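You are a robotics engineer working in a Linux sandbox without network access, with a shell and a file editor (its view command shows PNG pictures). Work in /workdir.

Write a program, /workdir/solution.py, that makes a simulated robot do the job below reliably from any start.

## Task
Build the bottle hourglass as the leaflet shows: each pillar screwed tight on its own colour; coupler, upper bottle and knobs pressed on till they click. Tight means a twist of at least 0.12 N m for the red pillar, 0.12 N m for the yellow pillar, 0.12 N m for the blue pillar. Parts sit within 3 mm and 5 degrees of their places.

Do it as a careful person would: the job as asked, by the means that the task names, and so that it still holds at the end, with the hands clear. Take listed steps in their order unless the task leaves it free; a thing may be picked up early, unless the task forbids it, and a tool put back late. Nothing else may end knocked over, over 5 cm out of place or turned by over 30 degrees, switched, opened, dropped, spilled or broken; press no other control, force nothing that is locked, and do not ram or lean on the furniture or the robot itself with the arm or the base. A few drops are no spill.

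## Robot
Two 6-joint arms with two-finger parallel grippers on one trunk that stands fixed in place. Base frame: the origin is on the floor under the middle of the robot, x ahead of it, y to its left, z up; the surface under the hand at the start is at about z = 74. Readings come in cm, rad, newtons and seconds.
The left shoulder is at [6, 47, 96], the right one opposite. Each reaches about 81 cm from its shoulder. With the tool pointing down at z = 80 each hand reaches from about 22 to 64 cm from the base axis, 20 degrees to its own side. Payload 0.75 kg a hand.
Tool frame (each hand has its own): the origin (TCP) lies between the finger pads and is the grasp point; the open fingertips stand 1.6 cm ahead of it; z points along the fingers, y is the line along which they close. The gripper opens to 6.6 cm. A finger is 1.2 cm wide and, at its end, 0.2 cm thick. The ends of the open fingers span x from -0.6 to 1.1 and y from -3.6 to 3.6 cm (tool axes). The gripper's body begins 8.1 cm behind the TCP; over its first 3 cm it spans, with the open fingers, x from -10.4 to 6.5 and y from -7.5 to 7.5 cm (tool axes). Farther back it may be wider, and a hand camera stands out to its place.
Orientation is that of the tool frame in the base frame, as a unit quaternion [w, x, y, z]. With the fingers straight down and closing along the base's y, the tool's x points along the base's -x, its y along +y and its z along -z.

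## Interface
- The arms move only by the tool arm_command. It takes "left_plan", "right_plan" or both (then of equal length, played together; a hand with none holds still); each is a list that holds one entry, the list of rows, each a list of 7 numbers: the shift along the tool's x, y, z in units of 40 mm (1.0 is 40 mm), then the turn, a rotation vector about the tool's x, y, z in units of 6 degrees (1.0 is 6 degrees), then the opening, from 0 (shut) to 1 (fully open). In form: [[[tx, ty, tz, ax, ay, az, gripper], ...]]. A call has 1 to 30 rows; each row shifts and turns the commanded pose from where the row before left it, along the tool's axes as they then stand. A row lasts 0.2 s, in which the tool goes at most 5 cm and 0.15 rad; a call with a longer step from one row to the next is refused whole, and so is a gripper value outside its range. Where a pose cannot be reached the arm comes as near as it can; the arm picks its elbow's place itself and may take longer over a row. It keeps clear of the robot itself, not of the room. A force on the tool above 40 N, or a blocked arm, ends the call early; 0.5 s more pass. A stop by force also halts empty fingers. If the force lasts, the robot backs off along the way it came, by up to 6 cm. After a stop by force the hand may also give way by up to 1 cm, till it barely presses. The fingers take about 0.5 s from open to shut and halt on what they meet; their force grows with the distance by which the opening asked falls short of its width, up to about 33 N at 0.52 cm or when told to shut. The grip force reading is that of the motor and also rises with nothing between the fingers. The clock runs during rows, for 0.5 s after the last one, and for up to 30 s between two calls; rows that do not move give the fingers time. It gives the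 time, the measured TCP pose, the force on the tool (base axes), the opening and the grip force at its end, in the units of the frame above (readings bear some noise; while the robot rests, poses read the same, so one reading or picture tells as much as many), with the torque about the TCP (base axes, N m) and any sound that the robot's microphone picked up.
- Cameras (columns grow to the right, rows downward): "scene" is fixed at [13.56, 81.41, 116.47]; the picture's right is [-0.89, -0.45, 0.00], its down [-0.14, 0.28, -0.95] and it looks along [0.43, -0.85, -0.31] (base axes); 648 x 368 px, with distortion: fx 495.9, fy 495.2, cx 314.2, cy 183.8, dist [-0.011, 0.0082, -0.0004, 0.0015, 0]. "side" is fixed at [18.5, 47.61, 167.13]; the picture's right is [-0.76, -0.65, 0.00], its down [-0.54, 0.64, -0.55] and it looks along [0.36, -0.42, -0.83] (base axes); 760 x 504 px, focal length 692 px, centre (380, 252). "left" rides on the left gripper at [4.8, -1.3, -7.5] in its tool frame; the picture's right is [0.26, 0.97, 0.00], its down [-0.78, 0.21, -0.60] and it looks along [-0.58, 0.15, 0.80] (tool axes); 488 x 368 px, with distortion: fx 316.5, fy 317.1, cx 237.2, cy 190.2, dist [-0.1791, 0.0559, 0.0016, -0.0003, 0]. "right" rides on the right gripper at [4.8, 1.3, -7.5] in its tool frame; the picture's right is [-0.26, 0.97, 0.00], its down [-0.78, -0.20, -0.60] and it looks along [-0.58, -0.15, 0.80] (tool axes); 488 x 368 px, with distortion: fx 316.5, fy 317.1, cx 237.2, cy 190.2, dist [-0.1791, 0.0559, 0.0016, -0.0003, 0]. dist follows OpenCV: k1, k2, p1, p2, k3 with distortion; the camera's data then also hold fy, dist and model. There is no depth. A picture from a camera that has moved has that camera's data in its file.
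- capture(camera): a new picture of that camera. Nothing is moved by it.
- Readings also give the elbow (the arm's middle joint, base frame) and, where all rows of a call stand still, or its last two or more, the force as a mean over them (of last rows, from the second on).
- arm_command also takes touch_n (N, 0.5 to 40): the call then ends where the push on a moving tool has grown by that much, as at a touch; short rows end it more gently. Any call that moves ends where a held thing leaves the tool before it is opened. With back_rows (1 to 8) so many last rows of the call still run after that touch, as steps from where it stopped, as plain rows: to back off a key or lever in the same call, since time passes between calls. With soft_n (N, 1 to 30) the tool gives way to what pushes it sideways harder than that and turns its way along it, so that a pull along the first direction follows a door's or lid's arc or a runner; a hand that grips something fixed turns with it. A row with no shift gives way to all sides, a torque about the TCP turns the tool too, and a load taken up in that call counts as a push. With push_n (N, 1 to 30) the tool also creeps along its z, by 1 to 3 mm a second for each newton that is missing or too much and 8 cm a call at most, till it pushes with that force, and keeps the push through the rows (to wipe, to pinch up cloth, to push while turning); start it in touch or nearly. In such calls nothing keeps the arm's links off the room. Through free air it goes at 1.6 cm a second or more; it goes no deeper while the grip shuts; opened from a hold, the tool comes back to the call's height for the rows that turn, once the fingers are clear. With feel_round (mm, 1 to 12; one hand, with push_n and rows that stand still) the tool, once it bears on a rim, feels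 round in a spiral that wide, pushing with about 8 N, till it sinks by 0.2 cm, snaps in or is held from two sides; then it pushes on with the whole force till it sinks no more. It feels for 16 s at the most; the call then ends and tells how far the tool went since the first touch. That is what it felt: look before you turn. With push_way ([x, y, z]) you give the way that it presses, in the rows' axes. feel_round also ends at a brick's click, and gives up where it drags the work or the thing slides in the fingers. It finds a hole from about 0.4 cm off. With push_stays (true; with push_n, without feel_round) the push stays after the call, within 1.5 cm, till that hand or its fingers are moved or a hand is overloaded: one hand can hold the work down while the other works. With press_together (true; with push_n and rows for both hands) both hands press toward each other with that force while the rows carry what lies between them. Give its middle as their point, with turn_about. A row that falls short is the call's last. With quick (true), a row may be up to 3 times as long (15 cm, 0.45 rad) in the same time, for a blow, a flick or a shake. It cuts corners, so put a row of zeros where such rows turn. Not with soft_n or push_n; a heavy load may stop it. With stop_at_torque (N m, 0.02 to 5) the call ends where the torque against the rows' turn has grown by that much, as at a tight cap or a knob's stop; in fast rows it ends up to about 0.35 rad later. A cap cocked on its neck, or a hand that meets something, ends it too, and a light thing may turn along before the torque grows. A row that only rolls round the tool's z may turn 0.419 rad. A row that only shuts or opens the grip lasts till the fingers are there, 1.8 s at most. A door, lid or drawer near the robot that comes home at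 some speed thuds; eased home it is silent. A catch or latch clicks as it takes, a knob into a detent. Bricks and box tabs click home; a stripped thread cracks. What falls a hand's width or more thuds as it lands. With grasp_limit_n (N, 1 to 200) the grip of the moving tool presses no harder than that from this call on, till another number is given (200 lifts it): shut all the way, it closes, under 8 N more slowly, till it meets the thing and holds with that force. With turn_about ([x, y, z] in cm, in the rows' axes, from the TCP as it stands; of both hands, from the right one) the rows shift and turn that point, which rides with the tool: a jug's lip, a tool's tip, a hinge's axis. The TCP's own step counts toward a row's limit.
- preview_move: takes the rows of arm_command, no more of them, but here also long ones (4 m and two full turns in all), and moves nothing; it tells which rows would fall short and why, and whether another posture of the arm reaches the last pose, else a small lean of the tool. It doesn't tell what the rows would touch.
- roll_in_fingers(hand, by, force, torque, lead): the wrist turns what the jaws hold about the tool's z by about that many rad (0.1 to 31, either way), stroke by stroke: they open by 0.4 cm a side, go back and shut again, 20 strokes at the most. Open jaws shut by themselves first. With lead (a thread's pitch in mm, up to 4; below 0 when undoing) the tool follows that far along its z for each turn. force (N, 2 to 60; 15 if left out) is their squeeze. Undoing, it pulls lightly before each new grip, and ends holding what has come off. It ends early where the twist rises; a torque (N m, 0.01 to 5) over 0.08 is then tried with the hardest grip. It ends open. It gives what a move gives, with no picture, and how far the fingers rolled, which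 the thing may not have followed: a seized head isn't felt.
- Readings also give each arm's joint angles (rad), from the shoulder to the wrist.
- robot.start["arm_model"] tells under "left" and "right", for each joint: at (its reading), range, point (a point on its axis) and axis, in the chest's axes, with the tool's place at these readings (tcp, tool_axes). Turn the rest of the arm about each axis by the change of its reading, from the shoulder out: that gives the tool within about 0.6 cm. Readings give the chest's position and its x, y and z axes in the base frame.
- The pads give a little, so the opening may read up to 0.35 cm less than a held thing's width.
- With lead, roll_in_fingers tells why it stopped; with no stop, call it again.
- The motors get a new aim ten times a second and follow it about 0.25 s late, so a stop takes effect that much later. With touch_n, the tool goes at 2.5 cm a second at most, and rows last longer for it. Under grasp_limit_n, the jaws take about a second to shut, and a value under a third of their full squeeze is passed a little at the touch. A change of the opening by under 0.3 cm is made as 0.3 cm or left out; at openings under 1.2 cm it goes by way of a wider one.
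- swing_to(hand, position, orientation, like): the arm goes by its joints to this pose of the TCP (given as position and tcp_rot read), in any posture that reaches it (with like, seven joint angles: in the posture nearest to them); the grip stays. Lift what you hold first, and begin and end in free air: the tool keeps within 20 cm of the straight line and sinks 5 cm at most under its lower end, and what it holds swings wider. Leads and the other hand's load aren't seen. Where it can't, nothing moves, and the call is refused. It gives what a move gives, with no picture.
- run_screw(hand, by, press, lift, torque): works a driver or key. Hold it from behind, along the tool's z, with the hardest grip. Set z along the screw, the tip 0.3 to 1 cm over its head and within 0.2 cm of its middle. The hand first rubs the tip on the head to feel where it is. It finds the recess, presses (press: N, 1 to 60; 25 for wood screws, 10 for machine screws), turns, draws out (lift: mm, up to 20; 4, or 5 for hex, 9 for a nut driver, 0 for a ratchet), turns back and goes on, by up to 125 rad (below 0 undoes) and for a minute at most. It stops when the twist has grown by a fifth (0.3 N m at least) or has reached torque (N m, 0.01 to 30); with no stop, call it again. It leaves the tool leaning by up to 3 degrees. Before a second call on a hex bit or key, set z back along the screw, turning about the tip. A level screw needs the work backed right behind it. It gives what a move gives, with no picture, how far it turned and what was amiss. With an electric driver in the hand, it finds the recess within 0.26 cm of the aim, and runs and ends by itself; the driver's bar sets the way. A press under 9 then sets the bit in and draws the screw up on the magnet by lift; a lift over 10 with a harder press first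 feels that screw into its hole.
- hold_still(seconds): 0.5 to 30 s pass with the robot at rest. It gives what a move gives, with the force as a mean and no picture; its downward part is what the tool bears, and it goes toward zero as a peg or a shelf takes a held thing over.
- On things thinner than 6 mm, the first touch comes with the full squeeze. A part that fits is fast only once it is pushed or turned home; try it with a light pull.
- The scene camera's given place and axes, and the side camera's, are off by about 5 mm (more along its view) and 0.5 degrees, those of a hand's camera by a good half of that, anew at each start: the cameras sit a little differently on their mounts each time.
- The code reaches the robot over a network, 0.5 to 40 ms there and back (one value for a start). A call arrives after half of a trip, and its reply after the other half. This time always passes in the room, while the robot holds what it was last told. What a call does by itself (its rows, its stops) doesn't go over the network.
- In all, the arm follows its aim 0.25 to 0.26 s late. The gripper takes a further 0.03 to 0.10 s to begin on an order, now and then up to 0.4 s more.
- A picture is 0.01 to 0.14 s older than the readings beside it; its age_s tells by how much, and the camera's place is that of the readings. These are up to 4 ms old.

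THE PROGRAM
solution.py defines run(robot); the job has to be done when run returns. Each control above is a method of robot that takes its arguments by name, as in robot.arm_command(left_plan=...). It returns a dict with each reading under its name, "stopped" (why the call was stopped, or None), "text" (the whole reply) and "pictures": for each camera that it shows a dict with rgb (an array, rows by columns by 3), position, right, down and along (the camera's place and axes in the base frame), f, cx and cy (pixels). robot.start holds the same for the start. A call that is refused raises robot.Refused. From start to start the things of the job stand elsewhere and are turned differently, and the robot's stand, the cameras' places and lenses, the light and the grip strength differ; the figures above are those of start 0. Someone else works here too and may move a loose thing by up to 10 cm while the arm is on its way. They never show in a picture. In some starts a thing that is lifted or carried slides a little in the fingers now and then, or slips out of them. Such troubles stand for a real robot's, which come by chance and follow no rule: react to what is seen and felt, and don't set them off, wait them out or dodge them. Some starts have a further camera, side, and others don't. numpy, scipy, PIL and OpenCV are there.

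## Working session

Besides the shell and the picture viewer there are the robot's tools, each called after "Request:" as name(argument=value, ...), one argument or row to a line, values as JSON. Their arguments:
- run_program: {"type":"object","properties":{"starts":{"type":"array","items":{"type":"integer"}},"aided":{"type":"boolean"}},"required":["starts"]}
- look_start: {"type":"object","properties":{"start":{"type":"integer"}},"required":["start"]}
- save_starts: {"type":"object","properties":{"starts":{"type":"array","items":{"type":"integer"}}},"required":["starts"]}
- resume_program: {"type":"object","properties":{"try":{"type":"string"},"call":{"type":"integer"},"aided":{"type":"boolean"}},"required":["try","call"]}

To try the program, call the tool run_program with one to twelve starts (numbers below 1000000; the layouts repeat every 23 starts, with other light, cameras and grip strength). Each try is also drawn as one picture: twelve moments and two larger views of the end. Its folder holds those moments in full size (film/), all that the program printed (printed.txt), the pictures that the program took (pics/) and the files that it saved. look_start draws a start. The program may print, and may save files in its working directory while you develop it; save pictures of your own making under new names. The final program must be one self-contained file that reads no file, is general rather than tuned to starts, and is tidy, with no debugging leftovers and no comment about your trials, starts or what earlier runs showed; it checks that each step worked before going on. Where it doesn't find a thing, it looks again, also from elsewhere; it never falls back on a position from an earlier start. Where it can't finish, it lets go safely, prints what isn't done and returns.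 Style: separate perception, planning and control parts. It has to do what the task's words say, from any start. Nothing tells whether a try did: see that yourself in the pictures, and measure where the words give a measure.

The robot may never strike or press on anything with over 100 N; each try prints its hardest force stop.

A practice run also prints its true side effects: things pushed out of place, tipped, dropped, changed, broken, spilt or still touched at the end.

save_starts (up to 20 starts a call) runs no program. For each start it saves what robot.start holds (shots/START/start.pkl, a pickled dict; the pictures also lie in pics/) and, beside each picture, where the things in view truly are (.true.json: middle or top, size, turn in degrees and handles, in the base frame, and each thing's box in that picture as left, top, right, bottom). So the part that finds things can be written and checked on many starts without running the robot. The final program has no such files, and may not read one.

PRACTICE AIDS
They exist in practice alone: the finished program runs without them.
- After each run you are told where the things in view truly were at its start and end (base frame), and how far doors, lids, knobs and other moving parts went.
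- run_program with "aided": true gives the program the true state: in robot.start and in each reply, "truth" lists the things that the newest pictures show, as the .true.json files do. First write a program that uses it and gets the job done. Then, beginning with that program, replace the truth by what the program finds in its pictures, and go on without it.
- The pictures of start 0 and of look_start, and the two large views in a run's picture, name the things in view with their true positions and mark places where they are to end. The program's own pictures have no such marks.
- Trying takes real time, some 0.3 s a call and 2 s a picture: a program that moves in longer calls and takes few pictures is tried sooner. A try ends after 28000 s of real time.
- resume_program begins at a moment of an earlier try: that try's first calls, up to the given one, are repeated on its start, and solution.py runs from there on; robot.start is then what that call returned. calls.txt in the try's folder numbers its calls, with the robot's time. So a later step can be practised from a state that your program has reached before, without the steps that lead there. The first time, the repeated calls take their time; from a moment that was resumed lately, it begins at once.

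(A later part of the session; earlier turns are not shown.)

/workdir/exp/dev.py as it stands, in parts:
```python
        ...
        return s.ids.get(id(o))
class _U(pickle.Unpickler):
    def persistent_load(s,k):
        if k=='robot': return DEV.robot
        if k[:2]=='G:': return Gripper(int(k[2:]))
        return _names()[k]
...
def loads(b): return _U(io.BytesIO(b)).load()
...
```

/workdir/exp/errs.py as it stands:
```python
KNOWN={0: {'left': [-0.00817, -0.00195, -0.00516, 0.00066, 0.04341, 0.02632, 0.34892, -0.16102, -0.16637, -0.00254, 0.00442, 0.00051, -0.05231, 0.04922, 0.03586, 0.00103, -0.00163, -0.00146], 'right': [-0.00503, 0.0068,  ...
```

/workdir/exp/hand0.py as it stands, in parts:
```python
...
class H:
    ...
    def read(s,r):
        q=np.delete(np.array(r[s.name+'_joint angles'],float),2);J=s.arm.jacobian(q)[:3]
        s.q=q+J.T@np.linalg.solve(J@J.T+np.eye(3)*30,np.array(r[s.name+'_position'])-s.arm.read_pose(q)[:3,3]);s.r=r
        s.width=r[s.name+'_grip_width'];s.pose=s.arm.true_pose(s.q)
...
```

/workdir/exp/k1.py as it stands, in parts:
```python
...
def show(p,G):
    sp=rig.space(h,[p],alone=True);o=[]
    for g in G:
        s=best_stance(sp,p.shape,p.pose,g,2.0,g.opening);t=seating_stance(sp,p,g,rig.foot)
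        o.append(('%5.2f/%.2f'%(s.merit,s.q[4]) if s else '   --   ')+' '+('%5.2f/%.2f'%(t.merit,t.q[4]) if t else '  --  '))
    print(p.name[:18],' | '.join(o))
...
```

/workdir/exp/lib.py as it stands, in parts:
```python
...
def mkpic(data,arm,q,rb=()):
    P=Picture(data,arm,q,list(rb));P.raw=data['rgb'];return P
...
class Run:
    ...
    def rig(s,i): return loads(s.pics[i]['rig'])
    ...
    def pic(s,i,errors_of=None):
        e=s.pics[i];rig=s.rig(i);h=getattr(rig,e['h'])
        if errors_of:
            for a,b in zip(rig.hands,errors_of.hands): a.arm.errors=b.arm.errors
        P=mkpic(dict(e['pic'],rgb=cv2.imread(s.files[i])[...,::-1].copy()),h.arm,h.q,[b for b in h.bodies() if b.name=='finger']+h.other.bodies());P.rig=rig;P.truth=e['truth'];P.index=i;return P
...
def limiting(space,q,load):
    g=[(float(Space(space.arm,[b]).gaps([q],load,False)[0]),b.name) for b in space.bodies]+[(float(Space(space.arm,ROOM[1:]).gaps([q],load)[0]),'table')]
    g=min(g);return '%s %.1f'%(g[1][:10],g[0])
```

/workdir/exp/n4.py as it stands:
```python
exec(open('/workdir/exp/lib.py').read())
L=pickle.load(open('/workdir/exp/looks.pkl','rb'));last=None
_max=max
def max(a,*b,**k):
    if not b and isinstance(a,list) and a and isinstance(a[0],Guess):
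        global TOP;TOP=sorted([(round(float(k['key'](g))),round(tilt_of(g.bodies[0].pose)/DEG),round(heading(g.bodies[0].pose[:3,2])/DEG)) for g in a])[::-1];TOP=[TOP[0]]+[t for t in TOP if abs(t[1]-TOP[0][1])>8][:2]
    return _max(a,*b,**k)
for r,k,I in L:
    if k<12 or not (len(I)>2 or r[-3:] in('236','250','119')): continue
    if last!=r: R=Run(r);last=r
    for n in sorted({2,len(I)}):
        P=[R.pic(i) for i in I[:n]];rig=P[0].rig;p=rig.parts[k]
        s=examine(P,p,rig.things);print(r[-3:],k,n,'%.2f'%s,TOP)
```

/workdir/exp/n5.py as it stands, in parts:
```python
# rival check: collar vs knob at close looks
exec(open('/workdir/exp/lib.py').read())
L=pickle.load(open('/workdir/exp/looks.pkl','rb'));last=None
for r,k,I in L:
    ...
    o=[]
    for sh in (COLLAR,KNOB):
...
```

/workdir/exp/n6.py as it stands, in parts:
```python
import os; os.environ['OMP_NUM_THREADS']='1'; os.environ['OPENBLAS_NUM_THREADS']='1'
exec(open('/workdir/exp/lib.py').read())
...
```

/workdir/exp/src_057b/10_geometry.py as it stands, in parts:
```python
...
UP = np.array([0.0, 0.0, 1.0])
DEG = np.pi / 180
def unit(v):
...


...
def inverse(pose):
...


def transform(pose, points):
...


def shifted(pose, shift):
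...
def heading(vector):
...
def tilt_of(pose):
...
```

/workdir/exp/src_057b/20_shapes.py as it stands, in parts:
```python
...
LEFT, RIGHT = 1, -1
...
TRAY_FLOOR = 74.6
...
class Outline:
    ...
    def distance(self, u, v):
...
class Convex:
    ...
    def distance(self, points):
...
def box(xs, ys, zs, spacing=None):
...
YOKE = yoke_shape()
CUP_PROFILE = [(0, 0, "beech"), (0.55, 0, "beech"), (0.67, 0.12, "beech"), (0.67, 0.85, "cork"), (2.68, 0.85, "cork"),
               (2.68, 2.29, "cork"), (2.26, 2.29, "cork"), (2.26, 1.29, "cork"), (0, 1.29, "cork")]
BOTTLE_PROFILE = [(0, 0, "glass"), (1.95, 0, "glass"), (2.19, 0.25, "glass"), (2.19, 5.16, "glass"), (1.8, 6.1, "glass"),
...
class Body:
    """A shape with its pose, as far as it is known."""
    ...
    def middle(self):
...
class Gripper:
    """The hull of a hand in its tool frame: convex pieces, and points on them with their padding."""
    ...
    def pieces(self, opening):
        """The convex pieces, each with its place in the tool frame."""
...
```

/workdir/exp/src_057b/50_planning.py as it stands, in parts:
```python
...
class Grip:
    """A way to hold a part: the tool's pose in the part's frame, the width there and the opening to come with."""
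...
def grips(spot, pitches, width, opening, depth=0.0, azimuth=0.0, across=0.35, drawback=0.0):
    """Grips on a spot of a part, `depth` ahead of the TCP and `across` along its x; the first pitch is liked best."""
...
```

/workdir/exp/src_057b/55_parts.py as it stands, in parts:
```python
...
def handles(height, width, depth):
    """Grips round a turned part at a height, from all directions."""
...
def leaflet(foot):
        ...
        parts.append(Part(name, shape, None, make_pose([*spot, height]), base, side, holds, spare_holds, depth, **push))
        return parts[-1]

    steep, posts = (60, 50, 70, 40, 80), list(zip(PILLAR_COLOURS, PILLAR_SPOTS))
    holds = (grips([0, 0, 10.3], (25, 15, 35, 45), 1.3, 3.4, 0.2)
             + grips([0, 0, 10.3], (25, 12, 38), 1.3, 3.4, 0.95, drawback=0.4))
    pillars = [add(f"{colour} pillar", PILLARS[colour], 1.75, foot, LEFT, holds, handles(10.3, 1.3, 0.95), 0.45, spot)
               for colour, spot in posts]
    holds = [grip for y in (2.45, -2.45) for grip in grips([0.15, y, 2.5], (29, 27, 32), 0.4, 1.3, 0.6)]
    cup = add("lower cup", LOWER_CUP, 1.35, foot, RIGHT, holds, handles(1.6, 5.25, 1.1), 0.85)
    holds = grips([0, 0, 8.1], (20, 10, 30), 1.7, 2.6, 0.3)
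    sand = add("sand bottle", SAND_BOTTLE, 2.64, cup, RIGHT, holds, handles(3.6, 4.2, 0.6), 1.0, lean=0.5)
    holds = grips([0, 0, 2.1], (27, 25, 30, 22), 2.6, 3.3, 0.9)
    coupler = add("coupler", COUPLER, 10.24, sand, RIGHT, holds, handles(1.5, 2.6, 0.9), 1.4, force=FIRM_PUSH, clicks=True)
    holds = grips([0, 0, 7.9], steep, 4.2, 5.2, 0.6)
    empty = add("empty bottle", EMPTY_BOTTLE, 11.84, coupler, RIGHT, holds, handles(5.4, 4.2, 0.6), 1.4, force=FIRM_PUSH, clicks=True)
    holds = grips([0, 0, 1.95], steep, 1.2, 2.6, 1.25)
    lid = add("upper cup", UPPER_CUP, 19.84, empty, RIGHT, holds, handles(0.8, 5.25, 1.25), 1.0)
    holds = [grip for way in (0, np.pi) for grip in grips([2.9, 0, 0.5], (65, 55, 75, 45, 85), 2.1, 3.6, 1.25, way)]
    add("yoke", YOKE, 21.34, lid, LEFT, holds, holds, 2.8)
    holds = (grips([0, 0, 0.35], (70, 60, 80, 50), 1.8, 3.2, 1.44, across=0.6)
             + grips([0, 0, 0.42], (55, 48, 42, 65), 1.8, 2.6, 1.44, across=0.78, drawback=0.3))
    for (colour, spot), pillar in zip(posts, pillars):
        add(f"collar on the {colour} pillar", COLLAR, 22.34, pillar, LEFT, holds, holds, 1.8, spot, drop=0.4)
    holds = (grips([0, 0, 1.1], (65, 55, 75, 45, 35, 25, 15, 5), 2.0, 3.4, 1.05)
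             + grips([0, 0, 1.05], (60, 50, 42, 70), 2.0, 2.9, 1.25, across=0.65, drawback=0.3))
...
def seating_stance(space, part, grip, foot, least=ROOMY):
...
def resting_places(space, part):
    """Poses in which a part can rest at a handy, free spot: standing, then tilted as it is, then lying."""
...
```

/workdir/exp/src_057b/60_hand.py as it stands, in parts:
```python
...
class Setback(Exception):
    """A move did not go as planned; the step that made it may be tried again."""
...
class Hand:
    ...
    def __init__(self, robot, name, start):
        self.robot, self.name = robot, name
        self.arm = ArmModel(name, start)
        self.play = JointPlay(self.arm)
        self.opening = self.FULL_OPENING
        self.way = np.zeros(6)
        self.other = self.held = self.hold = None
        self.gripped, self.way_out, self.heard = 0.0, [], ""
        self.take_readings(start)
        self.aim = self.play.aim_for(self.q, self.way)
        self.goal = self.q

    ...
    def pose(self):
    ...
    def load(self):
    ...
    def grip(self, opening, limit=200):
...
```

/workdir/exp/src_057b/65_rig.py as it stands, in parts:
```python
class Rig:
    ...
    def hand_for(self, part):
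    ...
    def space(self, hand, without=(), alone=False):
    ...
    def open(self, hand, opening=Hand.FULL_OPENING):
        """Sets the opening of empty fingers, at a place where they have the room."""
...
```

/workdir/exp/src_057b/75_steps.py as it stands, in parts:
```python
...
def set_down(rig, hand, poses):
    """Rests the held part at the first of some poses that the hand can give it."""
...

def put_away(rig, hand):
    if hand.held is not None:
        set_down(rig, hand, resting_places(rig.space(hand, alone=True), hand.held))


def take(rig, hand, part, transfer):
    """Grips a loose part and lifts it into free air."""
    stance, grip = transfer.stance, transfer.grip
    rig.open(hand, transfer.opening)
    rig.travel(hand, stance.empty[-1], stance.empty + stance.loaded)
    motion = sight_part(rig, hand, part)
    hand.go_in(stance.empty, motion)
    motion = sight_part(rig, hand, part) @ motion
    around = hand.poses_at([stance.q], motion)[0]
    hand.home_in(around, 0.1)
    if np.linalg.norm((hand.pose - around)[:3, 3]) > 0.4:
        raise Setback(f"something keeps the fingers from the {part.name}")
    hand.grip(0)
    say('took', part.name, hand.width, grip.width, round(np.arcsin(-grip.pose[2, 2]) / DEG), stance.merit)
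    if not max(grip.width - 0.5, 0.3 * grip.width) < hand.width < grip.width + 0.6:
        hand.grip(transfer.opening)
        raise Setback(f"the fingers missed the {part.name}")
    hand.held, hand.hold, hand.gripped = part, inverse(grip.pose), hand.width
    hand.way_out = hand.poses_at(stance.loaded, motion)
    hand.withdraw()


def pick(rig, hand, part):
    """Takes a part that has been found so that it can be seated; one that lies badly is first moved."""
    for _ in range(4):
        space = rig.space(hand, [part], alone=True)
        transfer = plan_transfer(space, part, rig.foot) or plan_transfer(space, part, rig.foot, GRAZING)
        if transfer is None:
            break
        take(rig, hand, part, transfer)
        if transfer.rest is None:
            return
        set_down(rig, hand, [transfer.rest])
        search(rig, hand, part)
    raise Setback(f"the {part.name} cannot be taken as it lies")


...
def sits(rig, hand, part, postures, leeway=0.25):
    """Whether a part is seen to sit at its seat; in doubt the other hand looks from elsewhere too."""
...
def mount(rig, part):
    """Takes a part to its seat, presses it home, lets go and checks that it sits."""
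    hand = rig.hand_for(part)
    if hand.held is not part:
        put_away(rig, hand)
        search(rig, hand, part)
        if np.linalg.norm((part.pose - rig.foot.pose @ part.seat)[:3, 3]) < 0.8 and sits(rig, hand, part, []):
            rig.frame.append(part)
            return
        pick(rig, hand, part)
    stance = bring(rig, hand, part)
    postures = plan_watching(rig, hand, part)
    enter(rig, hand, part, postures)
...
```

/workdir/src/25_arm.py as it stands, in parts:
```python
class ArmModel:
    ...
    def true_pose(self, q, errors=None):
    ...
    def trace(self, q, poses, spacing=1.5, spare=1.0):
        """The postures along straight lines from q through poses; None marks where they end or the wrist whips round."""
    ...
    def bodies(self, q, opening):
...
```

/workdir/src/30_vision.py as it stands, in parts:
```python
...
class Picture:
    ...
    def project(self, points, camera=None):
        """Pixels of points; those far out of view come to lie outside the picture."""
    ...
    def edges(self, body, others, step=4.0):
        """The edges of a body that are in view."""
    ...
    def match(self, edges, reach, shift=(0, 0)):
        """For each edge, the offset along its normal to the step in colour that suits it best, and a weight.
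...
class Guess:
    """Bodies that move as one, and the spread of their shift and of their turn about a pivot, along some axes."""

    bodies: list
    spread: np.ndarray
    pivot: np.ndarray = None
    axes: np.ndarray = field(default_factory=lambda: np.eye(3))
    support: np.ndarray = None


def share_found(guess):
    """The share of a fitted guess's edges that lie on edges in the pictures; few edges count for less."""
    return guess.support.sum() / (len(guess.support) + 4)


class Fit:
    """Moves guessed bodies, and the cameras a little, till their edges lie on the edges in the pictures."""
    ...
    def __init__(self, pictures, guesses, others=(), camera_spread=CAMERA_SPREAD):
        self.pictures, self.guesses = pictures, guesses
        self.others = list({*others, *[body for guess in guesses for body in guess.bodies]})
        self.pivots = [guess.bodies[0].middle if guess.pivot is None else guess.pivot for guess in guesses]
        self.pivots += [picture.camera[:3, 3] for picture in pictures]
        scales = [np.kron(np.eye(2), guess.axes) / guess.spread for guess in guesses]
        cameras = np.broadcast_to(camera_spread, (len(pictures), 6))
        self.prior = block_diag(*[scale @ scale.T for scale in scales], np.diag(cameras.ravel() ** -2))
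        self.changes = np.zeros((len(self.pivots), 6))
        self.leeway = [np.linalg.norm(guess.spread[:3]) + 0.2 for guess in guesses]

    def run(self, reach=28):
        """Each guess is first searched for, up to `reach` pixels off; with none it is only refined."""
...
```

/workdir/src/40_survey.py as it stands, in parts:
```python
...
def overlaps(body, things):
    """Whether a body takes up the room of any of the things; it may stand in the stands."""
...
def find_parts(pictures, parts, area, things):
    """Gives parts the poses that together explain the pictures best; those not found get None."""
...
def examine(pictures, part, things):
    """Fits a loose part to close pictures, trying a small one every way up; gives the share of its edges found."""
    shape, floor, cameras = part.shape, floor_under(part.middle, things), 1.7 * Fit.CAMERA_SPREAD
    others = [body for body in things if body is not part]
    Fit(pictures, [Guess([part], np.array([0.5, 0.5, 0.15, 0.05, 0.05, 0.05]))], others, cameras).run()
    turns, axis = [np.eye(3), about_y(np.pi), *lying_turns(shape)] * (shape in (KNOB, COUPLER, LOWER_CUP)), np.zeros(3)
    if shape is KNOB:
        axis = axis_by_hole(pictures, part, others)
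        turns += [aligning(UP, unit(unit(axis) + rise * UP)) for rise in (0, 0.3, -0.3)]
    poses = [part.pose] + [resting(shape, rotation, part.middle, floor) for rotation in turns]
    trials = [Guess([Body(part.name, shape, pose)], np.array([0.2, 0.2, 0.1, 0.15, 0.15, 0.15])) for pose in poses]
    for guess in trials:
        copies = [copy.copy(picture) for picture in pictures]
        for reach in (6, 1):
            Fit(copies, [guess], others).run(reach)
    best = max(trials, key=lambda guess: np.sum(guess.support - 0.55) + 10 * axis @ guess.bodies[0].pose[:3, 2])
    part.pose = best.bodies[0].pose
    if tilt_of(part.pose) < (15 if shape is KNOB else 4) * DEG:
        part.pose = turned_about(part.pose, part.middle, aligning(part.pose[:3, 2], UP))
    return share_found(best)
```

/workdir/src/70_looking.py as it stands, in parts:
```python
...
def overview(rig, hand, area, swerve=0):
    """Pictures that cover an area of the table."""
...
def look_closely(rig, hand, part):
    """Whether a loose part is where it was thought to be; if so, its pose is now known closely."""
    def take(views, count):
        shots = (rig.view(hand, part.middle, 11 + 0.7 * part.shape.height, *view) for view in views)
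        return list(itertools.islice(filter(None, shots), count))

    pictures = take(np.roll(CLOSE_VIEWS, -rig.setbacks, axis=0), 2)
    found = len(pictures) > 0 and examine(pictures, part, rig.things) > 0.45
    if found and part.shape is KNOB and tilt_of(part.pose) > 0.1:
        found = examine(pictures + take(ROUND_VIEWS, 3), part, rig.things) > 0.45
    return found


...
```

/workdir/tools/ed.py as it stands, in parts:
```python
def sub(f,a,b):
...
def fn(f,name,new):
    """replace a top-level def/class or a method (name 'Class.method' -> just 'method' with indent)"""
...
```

```bash
cd /workdir && cat > exp/n9.py <<'EOF'
exec(open('/workdir/exp/lib.py').read())
L=pickle.load(open('/workdir/exp/looks.pkl','rb'))
for s,k in [('252',3),('101',7)]:
    r,_,I=[l for l in L if l[0][-3:]==s and l[1]==k and len(l[2])>1][0];R=Run(r)
    for sp in ([0.2, 0.2, 0.1, 0.15, 0.15, 0.15],[0.2, 0.2, 0.1, 0.05, 0.05, 0.05],[0.2, 0.2, 0.1, 0.15, 0.15, 0.001]):
        P=[R.pic(i) for i in I[:2]];rig=P[0].rig;p=rig.parts[k];g=Guess([p],np.array([0.5,0.5,0.15,0.05,0.05,0.05]))
        Fit(P,[g],rig.things,1.7*Fit.CAMERA_SPREAD).run(28);g=Guess([p],np.array(sp))
        for reach in(6,1,0): f=Fit(P,[g],rig.things).run(reach);print(reach,'%.2f'%share_found(g),p.middle,'%.1f'%(tilt_of(p.pose)/DEG),f.changes[0],end=' | ')
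        print()
EOF
python exp/n9.py
```

```text
6 0.62 [ 52.18 -19.2   75.63] 2.1 [ 0.1   0.09 -0.07  0.    0.02  0.01] | 1 0.26 [ 52.13 -19.21  75.66] 2.8 [-0.05 -0.01  0.03 -0.    0.02  0.23] | 0 0.64 [ 52.14 -19.25  75.68] 3.3 [ 0.   -0.04  0.02 -0.01  0.01  0.01] | 
6 0.66 [ 52.08 -19.29  75.7 ] 1.0 [ 0. -0. -0. -0. -0. -0.] | 1 0.66 [ 52.08 -19.29  75.7 ] 1.0 [ 0.  0. -0. -0. -0. -0.] | 0 0.66 [ 52.09 -19.28  75.69] 1.0 [ 0.  0. -0.  0. -0. -0.] | 
6 0.66 [ 52.08 -19.29  75.7 ] 1.0 [ 0. -0. -0. -0. -0. -0.] | 1 0.66 [ 52.08 -19.29  75.7 ] 1.0 [ 0.  0. -0.  0. -0. -0.] | 0 0.66 [ 52.09 -19.28  75.69] 1.0 [ 0.  0. -0.  0. -0. -0.] | 
6 0.71 [ 47.21 -37.14  75.59] 0.3 [ 0.11  0.02 -0.06  0.    0.01  0.02] | 1 0.51 [ 47.22 -37.13  75.58] 0.5 [ 0.01  0.01 -0.01  0.   -0.01 -0.12] | 0 0.52 [ 47.26 -37.12  75.55] 0.3 [ 0.04  0.   -0.03 -0.    0.   -0.07] | 
6 0.77 [ 47.1  -37.16  75.65] 0.5 [ 0.  0. -0.  0. -0. -0.] | 1 0.77 [ 47.1  -37.16  75.65] 0.5 [ 0.  0. -0. -0.  0.  0.] | 0 0.77 [ 47.1  -37.16  75.65] 0.5 [-0. -0. -0.  0. -0.  0.] | 
6 0.76 [ 47.1  -37.16  75.65] 0.4 [ 0. -0. -0.  0. -0.  0.] | 1 0.77 [ 47.1  -37.16  75.65] 0.4 [ 0.  0. -0. -0.  0. -0.] | 0 0.76 [ 47.1  -37.16  75.65] 0.5 [ 0.  0. -0.  0. -0.  0.] | 
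```

```bash
cd /workdir && cat > /tmp/e5.py <<'EOF'
exec(open('/workdir/tools/ed.py').read())
sub('30','''    support: np.ndarray = None

''','''    support: np.ndarray = None

    def prior(self):
        """The inverse of its covariance. A turned part is kept from spinning, which no picture would show."""
        scale, first = np.kron(np.eye(2), self.axes) / self.spread, self.bodies[0]
        spin = np.r_[np.zeros(3), first.pose[:3, 2]] * 1000 * isinstance(first.shape, Lathe)
        return scale @ scale.T + np.outer(spin, spin)

''')
sub('30','''        scales = [np.kron(np.eye(2), guess.axes) / guess.spread for guess in guesses]
''','')
sub('30','*[scale @ scale.T for scale in scales]','*[guess.prior() for guess in guesses]')
EOF
python /tmp/e5.py; grep -n "Guess(" src/35*; python exp/n6.py; python exp/n4.py | cut -c1-70; python exp/n5.py | tail -4
```

```text
27:                guess = Guess([foot], STILL)
57:        guess = Guess(frame, STILL)
0 23 [(0.79, '236'), (0.81, '252'), (0.82, '103')] 0.85
1 18 [(0.75, '236'), (0.77, '248'), (0.78, '119')] 0.83
2 22 [(0.76, '236'), (0.76, '248'), (0.78, '252')] 0.81
3 20 [(0.25, '235'), (0.58, '136'), (0.59, '119')] 0.64
4 20 [(0.72, '246'), (0.73, '119'), (0.76, '134')] 0.78
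5 20 [(0.29, '123'), (0.32, '118'), (0.67, '250')] 0.74
6 17 [(0.65, '246'), (0.67, '134'), (0.67, '237')] 0.74
7 17 [(0.13, '136'), (0.33, '247'), (0.73, '236')] 0.75
8 17 [(0.4, '236'), (0.87, '119'), (0.88, '246')] 0.89
9 17 [(0.77, '236'), (0.78, '102'), (0.78, '119')] 0.8
10 16 [(0.31, '236'), (0.75, '252'), (0.76, '134')] 0.79
11 14 [(0.74, '102'), (0.74, '235'), (0.74, '252')] 0.8
12 14 [(0.85, '246'), (0.86, '248'), (0.88, '252')] 0.9
13 14 [(0.83, '248'), (0.85, '252'), (0.87, '250')] 0.9
14 13 [(0.76, '247'), (0.8, '248'), (0.82, '118')] 0.88
118 14 2 0.82 [(63, 99, -7), (31, 86, 175), (29, 88, 174)]
118 14 5 0.82 [(141, 99, -7), (68, 84, 174), (67, 84, 175)]
123 12 2 0.89 [(53, 82, -84), (42, 70, -94), (34, 63, 136)]
123 12 5 0.90 [(138, 82, -84), (67, 91, 101), (60, 69, 122)]
123 14 2 0.88 [(66, 100, -46), (43, 72, -69), (32, 83, 136)]
123 14 5 0.88 [(147, 100, -46), (72, 73, -70), (66, 85, 136)]
123 14 2 0.84 [(68, 99, -2), (40, 85, 178), (39, 84, 178)]
123 14 5 0.85 [(159, 100, -2), (87, 83, 178), (86, 83, 178)]
235 14 2 0.86 [(67, 121, -1), (42, 63, -179), (41, 107, 4)]
235 14 4 0.86 [(117, 121, -1), (74, 107, 5), (66, 62, 180)]
246 12 2 0.85 [(61, 121, -74), (37, 101, -94), (32, 76, -114)]
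246 12 5 0.86 [(142, 121, -75), (72, 60, 106), (60, 68, 99)]
247 14 2 0.76 [(37, 72, -91), (26, 90, 102), (20, 98, -66)]
247 14 5 0.88 [(136, 82, -83), (79, 71, -90), (57, 94, 100)]
250 12 2 0.90 [(52, 5, -34), (31, 176, 171), (26, 25, 152)]
250 13 2 0.87 [(47, 4, -32), (30, 26, 160), (29, 27, 159)]
250 14 2 0.92 [(46, 7, -14), (31, 173, 159), (25, 104, 174)]
 136 9 brass  0.78 0.23 | 9 brass  0.81 0.33 | 10 brass  0.78 0.27 | 11 brass  0.76 0.29 | 12 ball k 0.37 0.89 | 13 ball k 0.35 0.91 | 14 ball k 0.36 0.88 | 
 236 9 brass  0.76 0.26 | 10 ball k 0.31 0.91 | 10 ball k 0.29 0.78 | 10 ball k 0.37 0.94 | 10 ball k 0.33 0.40 | 10 ball k 0.36 0.91 | 10 ball k 0.34 0.89 | 
 246 9 brass  0.80 0.21 | 13 ball k 0.35 0.80 | 10 brass  0.78 0.25 | 11 brass  0.79 0.30 | 12 ball k 0.35 0.86 | 
 250 9 brass  0.78 0.28 | 10 brass  0.76 0.27 | 11 brass  0.83 0.29 | 12 ball k 0.30 0.90 | 13 ball k 0.32 0.87 | 14 ball k 0.41 0.92 | 
```

```bash
cd /workdir && cat > exp/n10.py <<'EOF'
# residuals per profile corner
import os; os.environ['OMP_NUM_THREADS']='1'; os.environ['OPENBLAS_NUM_THREADS']='1'
exec(open('/workdir/exp/lib.py').read())
L=pickle.load(open('/workdir/exp/looks.pkl','rb'));K=[int(a) for a in sys.argv[1:]]
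if not os.path.exists('/tmp/lookpics.pkl'):
    C={};last=None
    for r,k,I in L:
        if len(I)<2 or (k,r) in C or int(r[-3:])%2 or k in(1,2,10,11,13,14,8): continue
        if last!=r: R=Run(r);last=r
        C[k,r]=[(R.pics[i],R.files[i]) for i in I[:2]]
    pickle.dump(C,open('/tmp/lookpics.pkl','wb'))
C=pickle.load(open('/tmp/lookpics.pkl','rb'))
def mk(e,f):
    rig=loads(e['rig']);h=getattr(rig,e['h']);P=mkpic(dict(e['pic'],rgb=cv2.imread(f)[...,::-1].copy()),h.arm,h.q,[b for b in h.bodies() if b.name=='finger']);P.rig=rig;return P
for k in K:
    D={};S=[]
    for (kk,r),v in C.items():
        if kk!=k: continue
        P=[mk(*x) for x in v];rig=P[0].rig;p=rig.parts[k];g=Guess([p],np.array([0.5,0.5,0.15,0.05,0.05,0.05]))
        for reach in(28,2): Fit(P,[g],rig.things).run(reach)
        if share_found(g)<0.5: continue
        S.append(share_found(g))
        for q in P:
            e=q.edges(p,rig.things);off,w=q.match(e,3.0);px,n=q.trace(e);loc=transform(inverse(p.pose),e.points);rz=np.c_[np.hypot(*loc[:,:2].T),loc[:,2]]
            out=unit(loc*[1,1,0])@p.pose[:3,:3].T;J=np.c_[np.sum((q.project(e.points+0.01*out)-px)*n,1),np.sum((q.project(e.points+0.01*p.pose[:3,2])-px)*n,1)]/0.01
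            prof=np.vstack([l.profile for l in p.shape.looks]);d=np.linalg.norm(rz[:,None]-prof,axis=2)
            for i in range(len(rz)): D.setdefault(tuple(prof[d[i].argmin()].tolist()) if d[i].min()<0.01 else ('side',round(float(rz[i,0]),1)),[]).append([*J[i],off[i],w[i]])
    print('part',k,len(S),'share %.3f'%np.mean(S))
    for key,v in D.items():
        v=np.array(v);x=np.zeros(2)
        if len(v)<40: continue
        for _ in range(8):
            W=v[:,3]/(1+(v[:,2]-v[:,:2]@x)**2)**2;x=np.linalg.solve((v[:,:2].T*W)@v[:,:2]+300*np.eye(2),(v[:,:2].T*W)@v[:,2])
        print('  ',key,'n',len(v),'w %.2f'%v[:,3].mean(),'dr,dz %.3f %.3f'%tuple(x))
EOF
python exp/n10.py 3 7 5 9 12
```

```text
part 3 8 share 0.640
   (2.68, 0.85) n 583 w 0.60 dr,dz -0.000 0.164
   ('side', 2.7) n 234 w 0.76 dr,dz 0.012 0.000
   (2.68, 2.29) n 1369 w 0.78 dr,dz 0.003 0.004
   (2.26, 2.29) n 1167 w 0.80 dr,dz 0.019 -0.024
   (2.26, 1.29) n 596 w 0.74 dr,dz -0.000 -0.011
part 7 8 share 0.758
   (2.68, 0.0) n 641 w 0.45 dr,dz 0.013 0.120
   ('side', 2.7) n 264 w 0.72 dr,dz 0.004 -0.000
   (2.68, 1.44) n 1537 w 0.80 dr,dz 0.003 -0.006
   (0.67, 1.44) n 212 w 0.62 dr,dz 0.014 0.023
   ('side', 0.7) n 140 w 0.52 dr,dz -0.008 -0.000
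   (0.67, 2.17) n 155 w 0.77 dr,dz 0.022 0.046
   (0.55, 2.29) n 72 w 0.81 dr,dz 0.045 0.049
part 5 8 share 0.721
   (1.39, 0.12) n 368 w 0.70 dr,dz -0.006 -0.011
   ('side', 1.4) n 534 w 0.69 dr,dz -0.002 0.010
   (1.39, 2.19) n 386 w 0.74 dr,dz 0.013 0.015
   (1.39, 2.61) n 386 w 0.67 dr,dz 0.012 0.016
   (1.39, 2.88) n 244 w 0.69 dr,dz 0.003 0.005
   (1.27, 3.0) n 200 w 0.66 dr,dz 0.001 -0.004
   (0.97, 3.0) n 616 w 0.63 dr,dz 0.040 -0.054
   (0.97, 1.6) n 159 w 0.51 dr,dz 0.006 -0.002
part 9 9 share 0.801
   (0.48, 0.0) n 111 w 0.76 dr,dz 0.006 -0.025
   (0.96, 0.0) n 302 w 0.66 dr,dz 0.029 0.046
   ('side', 1.0) n 170 w 0.81 dr,dz 0.005 -0.000
   (0.96, 0.8) n 659 w 0.83 dr,dz -0.006 0.001
   (0.48, 0.8) n 378 w 0.90 dr,dz 0.036 0.021
part 12 8 share 0.866
   (0.77, 0.08) n 133 w 0.51 dr,dz -0.000 -0.032
   ('side', 0.8) n 60 w 0.72 dr,dz 0.001 -0.013
   ('side', 1.0) n 155 w 0.69 dr,dz -0.003 0.019
   (1.01, 0.5) n 107 w 0.58 dr,dz -0.018 0.003
   ('side', 1.1) n 100 w 0.67 dr,dz -0.003 0.015
   (1.09, 1.0) n 72 w 0.64 dr,dz -0.008 0.004
   (1.01, 1.5) n 84 w 0.82 dr,dz -0.005 0.015
   ('side', 0.9) n 57 w 0.73 dr,dz 0.003 0.001
   (0.77, 1.93) n 126 w 0.86 dr,dz -0.030 0.026
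```

```bash
cd /workdir && cat > /tmp/e6.py <<'EOF'
exec(open('/workdir/tools/ed.py').read())
sub('20','''CUP_PROFILE = [(0, 0, "beech"), (0.55, 0, "beech"), (0.67, 0.12, "beech"), (0.67, 0.85, "cork"), (2.68, 0.85, "cork"),
               (2.68, 2.29, "cork"), (2.26, 2.29, "cork"), (2.26, 1.29, "cork"), (0, 1.29, "cork")]''',
'''CUP_PROFILE = [(0, 0, "beech"), (0.59, 0, "beech"), (0.68, 0.12, "beech"), (0.68, 0.92, "cork"), (2.68, 0.92, "cork"),
               (2.68, 2.22, "cork"), (2.28, 2.22, "cork"), (2.28, 1.22, "cork"), (0, 1.22, "cork")]''')
sub('55','grips([0.15, y, 2.5], (29','grips([0.15, y, 2.43], (29')
sub('55','LOWER_CUP, 1.35, foot, RIGHT, holds, handles(1.6, 5.25, 1.1), 0.85)','LOWER_CUP, 1.28, foot, RIGHT, holds, handles(1.55, 5.25, 1.1), 0.9)')
sub('55','grips([0, 0, 1.95], steep','grips([0, 0, 1.82], steep')
sub('55','handles(0.8, 5.25, 1.25)','handles(0.72, 5.25, 1.25)')
sub('40','np.sum(guess.support - 0.55) + 10','np.sum(guess.support - 0.45) + 10')
s=open('/workdir/src/70_looking.py').read();assert s.count('rig.things) > 0.45')==2
open('/workdir/src/70_looking.py','w').write(s.replace('rig.things) > 0.45','rig.things) > 0.5'))
EOF
python /tmp/e6.py; python exp/n10.py 3 7; python exp/n10.py 0 4 6 | cut -c1-70
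```

```text
part 3 8 share 0.723
   (2.68, 0.92) n 581 w 0.61 dr,dz 0.016 0.037
   ('side', 2.7) n 208 w 0.77 dr,dz 0.016 0.000
   (2.68, 2.22) n 1368 w 0.78 dr,dz 0.001 0.004
   (2.28, 2.22) n 1175 w 0.80 dr,dz 0.009 -0.016
   (2.28, 1.22) n 594 w 0.71 dr,dz 0.009 -0.019
part 7 8 share 0.815
   (2.68, 0.0) n 641 w 0.46 dr,dz 0.008 0.007
   ('side', 2.7) n 236 w 0.73 dr,dz -0.002 -0.000
   (2.68, 1.3000000000000003) n 1547 w 0.80 dr,dz -0.002 0.001
   (0.68, 1.3000000000000003) n 217 w 0.63 dr,dz 0.001 0.030
   ('side', 0.7) n 160 w 0.52 dr,dz -0.016 -0.000
   (0.68, 2.1) n 108 w 0.75 dr,dz 0.012 -0.024
   (0.59, 2.22) n 410 w 0.81 dr,dz -0.043 0.036
part 0 10 share 0.833
   (0.89, 1.68) n 71 w 0.50 dr,dz -0.059 -0.018
   ('side', 0.6) n 203 w 0.73 dr,dz -0.009 -0.016
   ('side', 0.7) n 1409 w 0.73 dr,dz -0.004 0.044
   (0.69, 4.25) n 176 w 0.72 dr,dz -0.010 -0.036
   (0.7, 6.87) n 177 w 0.71 dr,dz -0.054 -0.063
   ('side', 0.8) n 170 w 0.73 dr,dz -0.003 0.028
   ('side', 0.9) n 99 w 0.51 dr,dz 0.010 -0.018
   ('side', 1.1) n 364 w 0.77 dr,dz 0.015 -0.015
   (1.13, 16.03) n 254 w 0.79 dr,dz 0.006 0.003
   (1.13, 18.5) n 314 w 0.70 dr,dz -0.020 0.015
   ('side', 1.0) n 40 w 0.86 dr,dz -0.003 -0.001
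   (0.8, 19.89) n 347 w 0.78 dr,dz 0.010 -0.013
   (0.38, 19.89) n 125 w 0.57 dr,dz -0.010 -0.012
   ('side', 0.4) n 350 w 0.82 dr,dz 0.008 0.000
   (0.38, 22.62) n 255 w 0.69 dr,dz 0.033 -0.034
part 4 9 share 0.772
   (2.19, 0.25) n 527 w 0.71 dr,dz 0.014 0.001
   ('side', 2.2) n 822 w 0.73 dr,dz 0.001 -0.003
   (2.19, 5.16) n 156 w 0.73 dr,dz -0.059 0.008
   ('side', 1.9) n 622 w 0.54 dr,dz -0.011 0.027
   (1.8, 6.1) n 106 w 0.74 dr,dz -0.026 -0.010
   ('side', 0.9) n 304 w 0.77 dr,dz 0.021 -0.000
   (0.92, 9.0) n 558 w 0.65 dr,dz -0.010 -0.033
   (1.93, 0.6) n 477 w 0.43 dr,dz -0.034 0.017
   (1.93, 4.18) n 1060 w 0.74 dr,dz 0.005 0.007
part 6 9 share 0.722
   (0.92, 0.0) n 180 w 0.66 dr,dz -0.010 0.054
   ('side', 0.9) n 256 w 0.55 dr,dz 0.036 -0.000
   (1.8, 2.9000000000000004) n 257 w 0.66 dr,dz 0.009 0.037
   ('side', 2.0) n 72 w 0.74 dr,dz 0.028 -0.040
   ('side', 2.1) n 72 w 0.79 dr,dz 0.027 -0.033
   ('side', 2.2) n 927 w 0.79 dr,dz 0.022 -0.006
   (2.19, 3.84) n 184 w 0.78 dr,dz -0.021 -0.021
   (2.19, 8.75) n 253 w 0.81 dr,dz 0.019 -0.035
   (1.95, 9.0) n 1103 w 0.66 dr,dz -0.009 0.005
   (2.19, 4.3) n 685 w 0.65 dr,dz -0.008 0.010
   (2.25, 4.3) n 551 w 0.76 dr,dz 0.005 0.001
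   ('side', 2.3) n 77 w 0.81 dr,dz 0.022 0.000
   (2.25, 5.0) n 1255 w 0.75 dr,dz -0.055 0.003
   (2.19, 5.0) n 1227 w 0.74 dr,dz -0.010 -0.015
```

```bash
cd /workdir && cat > /tmp/e7.py <<'EOF'
exec(open('/workdir/tools/ed.py').read())
fn('70','search','''
def confirm(rig, hand, part):
    """Looks closely at a part that has been spotted; other parts thought to lie there are forgotten if it is."""
    mistaken = {other: other.pose for other in rig.things
                if other in rig.parts and other not in (part, *rig.frame) and overlaps(other, [part])}
    for other in mistaken:
        other.pose = None
    if look_closely(rig, hand, part):
        return True
    for other, pose in mistaken.items():
        other.pose = pose
    return False


def search(rig, hand, part):
    """Finds a loose part: where it was last seen, round that place, or anywhere."""
    areas = [[(24, 72), sorted((-6 * part.side, 50 * part.side))], [(24, 72), (-26, 26)]]
    if part.pose is not None:
        if confirm(rig, hand, part):
            return
        areas.insert(0, [(middle - 16, middle + 16) for middle in part.middle[:2]])
    for area, swerve in zip(areas + areas, [0] * len(areas) + [25] * len(areas)):
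        part.pose = None
        rig.unseen = [Body("the lost part", box((18, 100), (-80, 80), (0, TRAY_FLOOR + part.shape.height)), np.eye(4))]
        try:
            pictures = overview(rig, hand, area, swerve)
        finally:
            rig.unseen = []
        for things in (rig.things, rig.frame + rig.trays):
            find_parts(pictures, [part], area, things)
            if part.pose is not None and confirm(rig, hand, part):
                return
    part.pose = None
    raise Setback(f"the {part.name} is not to be seen")
''')
fn('75','put_away','''
def put_away(rig, hand):
    """Frees a hand; where the fingers would meet the table first, the part is let go from just over it."""
    if hand.held is not None:
        poses = list(resting_places(rig.space(hand, alone=True), hand.held))
        set_down(rig, hand, [shifted(pose, rise * UP) for rise in (0, 0.4, 1.2) for pose in poses])
''')
sub('75','''    hand.held, hand.hold, hand.gripped = part, inverse(grip.pose), hand.width
''','''    hand.held, hand.hold, hand.gripped, hand.attempts = part, inverse(grip.pose), hand.width, 0
''')
sub('75','''    """Takes a part to its seat, presses it home, lets go and checks that it sits."""
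    hand = rig.hand_for(part)
    if hand.held is not part:
''','''    """Takes a part to its seat, presses it home, lets go and checks that it sits; a poor hold is given up."""
    hand = rig.hand_for(part)
    if hand.held is not part or hand.attempts >= 3:
''')
sub('75','''        pick(rig, hand, part)
    stance = bring''','''        pick(rig, hand, part)
    hand.attempts += 1
    stance = bring''')
sub('60','self.gripped, self.way_out, self.heard = 0.0, [], ""','self.gripped, self.attempts, self.way_out, self.heard = 0.0, 0, [], ""')
EOF
python /tmp/e7.py; echo "Hand.attempts=0" >> exp/dev.py; for r in 057_start248 057_start250; do python tools/says.py $r 'stopped|bring' | grep -B1 -m1 stopped | cut -c1-200; done; cat tools/span.py
```

```text
 637 bring [ 0.02 0.28 -0.21 -0. 0.02 0. ]
 644 SETBACK the right arm was stopped in row 26 (right hand): the force on the tool passed its limit at 40 N (the readings are from after the stop); the commanded pose is now the measured one
 663 bring [ 0. -0.13 -0.08 -0.04 -0.01 -0. ]
 670 SETBACK the right arm was stopped in row 26 (right hand): the force on the tool passed its limit at 40 N (the readings are from after the stop); the commanded pose is now the measured one
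exec(open('/workdir/exp/lib.py').read())
R=Run(sys.argv[1]);a,b=float(sys.argv[2]),float(sys.argv[3]);pt=np.array(eval(sys.argv[4])) if len(sys.argv)>4 else FINGERTIPS
import re
for e in R.log:
    t=e['t'] if 't' in e else e.get('r',{}).get('t',-1)
    if a<=t<=b:
        if e['kind']=='pic': print('pic',e['index'],e['h'])
        elif e['kind']=='say': print('   ',re.sub(r'(\.\d\d)\d+',r'\1',e['text'])[:140])
        elif 'r' in e: r=e['r'];h=e['h'];print('%.0f'%r['t'],h[0],e['kind'][:5],transform(e['pose'],pt).round(2),'lag',*(1000*(e['q']-e['qc'])).round(0).astype(int),'F',*np.round(r[h+'_wrist_force']).astype(int),'w',r[h+'_grip_width'],r['stopped'] or '',r.get('heard',''))
```

```bash
cd /workdir && cat > exp/n11.py <<'EOF'
exec(open('/workdir/exp/lib.py').read())
for run,t in (('057_start248',644),('057_start250',670)):
    R=Run(run);i=[p['index'] for p in R.pics if p['t']<t-2][-1];P=R.pic(i);rig=P.rig;hand=rig.right;part=hand.held
    e=[e for e in R.log if 'r' in e and e['r']['stopped']][0];print(run,i,'stop at',e['pose'][:3,3],e['r']['right_wrist_force'],e['r']['right_wrist_torque'],e['r']['text'][:300])
    grip,space=Grip(inverse(hand.hold),hand.width,part.grips[0].opening),rig.space(hand,alone=True)
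    st=seating_stance(space,part,grip,rig.foot)
    for q in st.loaded[::2]:
        T=hand.arm.true_pose(q);o=[]
        for p in rig.parts[:3]:
            pts=transform(inverse(T)@p.pose,p.shape.points)
            d=[(float(sh.distance(pts-pl).min()),k,pts[sh.distance(pts-pl).argmin()]) for k,(sh,pl) in enumerate(hand.arm.gripper.pieces(hand.width))];o.append(min(d,key=lambda x:x[0]))
        b=min(o,key=lambda x:x[0]);print('  ',T[:3,3],limiting(space.solid,q,hand.load),'| exact %.2f piece %d'%b[:2],b[2])
EOF
python exp/n11.py
```

```text
057_start248 113 stop at [34.49  3.94 89.97] [0.8, 0.5, 0.4] [0.01, 0.21, 0.24] t: 644.0
left_position: [29.88, 33.38, 107.92]
left_tcp_rot: [0.166, 0.298, 0.94, -0.028]
left_wrist_force: [1.7, -2.0, 1.8]
left_wrist_torque: [0.05, 0.1, 0.02]
left_grip_width: 3.63
left_gripper_force: 0.1
left_joint angles: [0.532, -0.496, 0.0, 2.016, -0.019, 1.286, -0.08]
left_elbow: [-1.8, 51.6
   [33.97  3.14 78.43] foot -0.0 | exact 0.29 piece 6 [-1.32  4.69 -7.21]
   [33.88  2.8  80.4 ] yellow pil 1.0 | exact 0.42 piece 6 [-1.83  4.38 -7.08]
   [33.78  2.47 82.11] yellow pil 1.0 | exact 0.73 piece 6 [-1.97  4.69 -6.77]
   [33.78  2.47 84.49] yellow pil 0.8 | exact 0.68 piece 9 [-4.42  3.68 -8.1 ]
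   [33.78  2.47 86.87] yellow pil 1.0 | exact 0.47 piece 6 [-2.12  4.83 -7.34]
   [33.78  2.47 89.25] yellow pil 0.8 | exact 0.52 piece 6 [-1.48  4.83 -6.98]
   [33.78  2.47 91.63] yellow pil 0.9 | exact 0.76 piece 0 [ 1.54  3.47 -4.13]
   [33.78  2.47 94.01] yellow pil 1.0 | exact 0.89 piece 0 [ 2.19  3.48 -3.77]
   [33.78  2.47 96.39] yellow pil 1.3 | exact 1.31 piece 0 [ 0.61  4.23 -4.52]
   [33.78  2.47 98.77] yellow pil 1.9 | exact 1.74 piece 0 [ 2.69  4.23 -3.37]
   [ 33.78   2.47 101.15] yellow pil 2.2 | exact 2.67 piece 1 [ 1.96 -2.71  2.86]
057_start250 118 stop at [35.09  4.94 90.68] [-3.2, -4.9, 1.9] [-0.04, 0.06, -0.02] t: 670.5
left_position: [30.53, 33.09, 108.08]
left_tcp_rot: [0.182, 0.284, 0.941, -0.024]
left_wrist_force: [1.5, -1.4, 1.5]
left_wrist_torque: [0.11, 0.09, 0.05]
left_grip_width: 3.56
left_gripper_force: 0.0
left_joint angles: [0.546, -0.492, 0.0, 2.014, -0.047, 1.253, -0.033]
left_elbow: [-1.59, 
   [35.4   4.17 78.45] foot -0.0 | exact 0.09 piece 6 [-1.74  5.25 -7.44]
   [35.4   3.82 80.42] foot 1.1 | exact 0.57 piece 6 [-1.58  5.13 -6.93]
   [35.41  3.47 82.13] red pillar 1.6 | exact 0.82 piece 6 [-2.47  5.25 -7.04]
   [35.41  3.47 84.51] blue pilla 1.3 | exact 0.85 piece 6 [-1.89  5.25 -6.65]
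   [35.41  3.47 86.89] blue pilla 1.3 | exact 0.31 piece 6 [-1.87  5.41 -7.19]
   [35.41  3.47 89.27] red pillar 1.3 | exact 0.68 piece 6 [-1.9   5.11 -6.82]
   [35.41  3.47 91.65] red pillar 1.1 | exact 0.86 piece 1 [-1.93 -2.41 -1.2 ]
   [35.41  3.47 94.03] red pillar 1.2 | exact 1.18 piece 1 [-0.2  -2.06  0.51]
   [35.41  3.47 96.42] blue pilla 1.3 | exact 1.59 piece 1 [-1.84 -2.76 -0.14]
   [35.41  3.47 98.8 ] blue pilla 2.0 | exact 2.06 piece 1 [ 0.18 -2.76  1.11]
   [ 35.41   3.47 101.18] blue pilla 2.2 | exact 2.53 piece 1 [ 2.2  -2.76  2.37]
```

```bash
cd /workdir && cat > /tmp/e8.py <<'EOF'
exec(open('/workdir/tools/ed.py').read())
fn('20','Convex','''
class Convex:
    """The convex hull of some corners; given a spacing, it bears points on its faces and closer ones on its edges."""

    def __init__(self, corners, spacing=None):
        self.points = corners = np.asarray(corners, float)
        self.looks, self.clear, self.middle = [self], False, corners.mean(0)
        hull = ConvexHull(corners)
        self.planes = np.unique(hull.equations.round(4), axis=0)
        if spacing:
            shares = np.array([(a, b, 24 - a - b) for a in range(25) for b in range(25 - a)]) / 24
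            dense = np.vstack([shares @ corners[face] for face in hull.simplices])
            normals = self.planes[:, :3]
            touching = np.abs(dense @ normals.T + self.planes[:, 3]) < 0.002
            on_edge = np.sum((touching @ (normals @ normals.T < 0.9)) & touching, axis=1) > 0
            for points, gap in ((dense[on_edge], 0.45 * spacing), (dense, 0.8 * spacing)):
                for point in points:
                    if np.linalg.norm(self.points - point, axis=1).min() > gap:
                        self.points = np.vstack([self.points, point])

    def distance(self, points):
        return (points @ self.planes[:, :3].T + self.planes[:, 3]).max(-1)
''')
EOF
python - <<'EOF'
exec(open('/workdir/exp/lib.py').read())
g=Gripper(1);print([len(s.points) for s,_ in g.pieces(3)])
EOF
python /tmp/e8.py; python - <<'EOF'
import time;t=time.time()
exec(open('/workdir/exp/lib.py').read())
print(time.time()-t);t=time.time();g=Gripper(1);print([len(s.points) for s,_ in g.pieces(3)],time.time()-t)
EOF
sed -i 's/st=seating_stance(space,part,grip,rig.foot)$/st=seating_stance(space,part,grip,rig.foot) or print("grazing") or seating_stance(space,part,grip,rig.foot,GRAZING)/' exp/n11.py; python exp/n11.py | grep -v '^left'
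```

```text
[192, 192, 94, 94, 26, 26, 74, 50, 72, 50]
0.5307891368865967
[236, 236, 110, 110, 40, 40, 102, 66, 112, 78] 0.3623533248901367
057_start248 113 stop at [34.49  3.94 89.97] [0.8, 0.5, 0.4] [0.01, 0.21, 0.24] t: 644.0
   [34.12  3.77 78.43] foot -0.0 | exact 0.72 piece 1 [-1.48 -2.46 -1.72]
   [34.56  2.66 79.88] foot 0.6 | exact 0.76 piece 1 [-1.5  -2.   -0.49]
   [35.44  0.46 79.87] foot 0.6 | exact 1.14 piece 1 [-1.04 -1.1   2.28]
   [36.32 -1.75 79.87] foot 0.6 | exact 2.50 piece 0 [-1.92 -0.56  3.87]
   [37.2  -3.95 79.87] foot 0.6 | exact 4.32 piece 0 [-2.99  0.34  5.79]
   [38.08 -6.16 79.87] foot 1.5 | exact 6.24 piece 0 [-4.05  1.25  7.71]
057_start250 118 stop at [35.09  4.94 90.68] [-3.2, -4.9, 1.9] [-0.04, 0.06, -0.02] t: 670.5
   [35.4   4.49 78.45] foot -0.0 | exact 0.41 piece 6 [-1.96  5.95 -7.09]
   [36.    3.47 79.9 ] foot 0.6 | exact 0.75 piece 1 [-1.36 -2.09 -0.72]
   [37.22  1.43 79.9 ] foot 0.6 | exact 1.07 piece 1 [-1.04 -1.19  2.07]
   [38.44 -0.61 79.89] foot 0.6 | exact 2.58 piece 0 [-2.07 -0.74  3.71]
   [39.65 -2.65 79.89] foot 0.6 | exact 4.29 piece 0 [-3.23  0.17  5.57]
   [40.87 -4.69 79.89] foot 1.5 | exact 6.01 piece 0 [-4.39  1.08  7.43]
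```

```bash
cd /workdir && python - <<'EOF'
exec(open('/workdir/tools/ed.py').read())
sub('exp/dev.py',"if k[:2]=='G:': return Gripper(int(k[2:]))","if k[:2]=='G:': return _grip(int(k[2:]))")
sub('exp/dev.py',"class _U(","_grip=functools.cache(lambda s:Gripper(s))\nclass _U(")
EOF
(OMP_NUM_THREADS=1 OPENBLAS_NUM_THREADS=1 python exp/k6.py > v/k6.txt 2>&1 &) ; python tools/says.py 057_start237 'foot|slid|hole|holder|SETBACK' | cut -c1-170 | head -30; python - <<'EOF'
exec(open('/workdir/exp/lib.py').read())
R=Run('057_start237');last=None
for e in R.log:
    if 'rig' in e:
        f=loads(e['rig']).foot.pose
        if f is not None and (last is None or np.linalg.norm(f[:2,3]-last)>0.6): last=f[:2,3];print(e['t'],e['kind'],e.get('index'),last,round(heading(f[:,0])/DEG))
EOF
```

```text
== 057_start237
  70 hole [0. 0. 0.] [ 0.21 0.03 -0.44]
  80 slid [-0.48 -0.06 -0.25]
 134 foot [30.04 3.27] [1. 1. 1. 2. 1. 1. 1. 1. 1. 2. 2. 1. 2. 2. 2. 2. 1. 2. 2. 1. 1. 2. 2. 1. 1. 2. 2. 1.]
 194 holder [-3. -4.5 25.4] [-0.83 -1.94 2.78]
 345 holder [-2.7 -5.9 23. ] [-0.86 -1.95 2.82]
 452 SETBACK the left arm refused a move: it found no way there; nothing moved
 536 holder [ 0.2 -0.8 21.7] [ 2.08 -1.43 2.78]
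 652 SETBACK the right arm refused a move: it found no way there; nothing moved
 661 SETBACK the right arm refused a move: it found no way there; nothing moved
 889 SETBACK the right arm refused a move: it found no way there; nothing moved
 911 SETBACK the right arm refused a move: it found no way there; nothing moved
4.5 pic 1 [ 45.08 -12.19] -7
18.4 pic 8 [ 45.86 -11.49] -6
85.5 pic 34 [29.89  3.51] -6
281.0 state None [30.47  3.32] 4
872.7 pic 151 [29.82  3.48] 0
907.0 pic 156 [22.11  1.94] 0
999.3 pic 167 [21.44  2.04] -1
```

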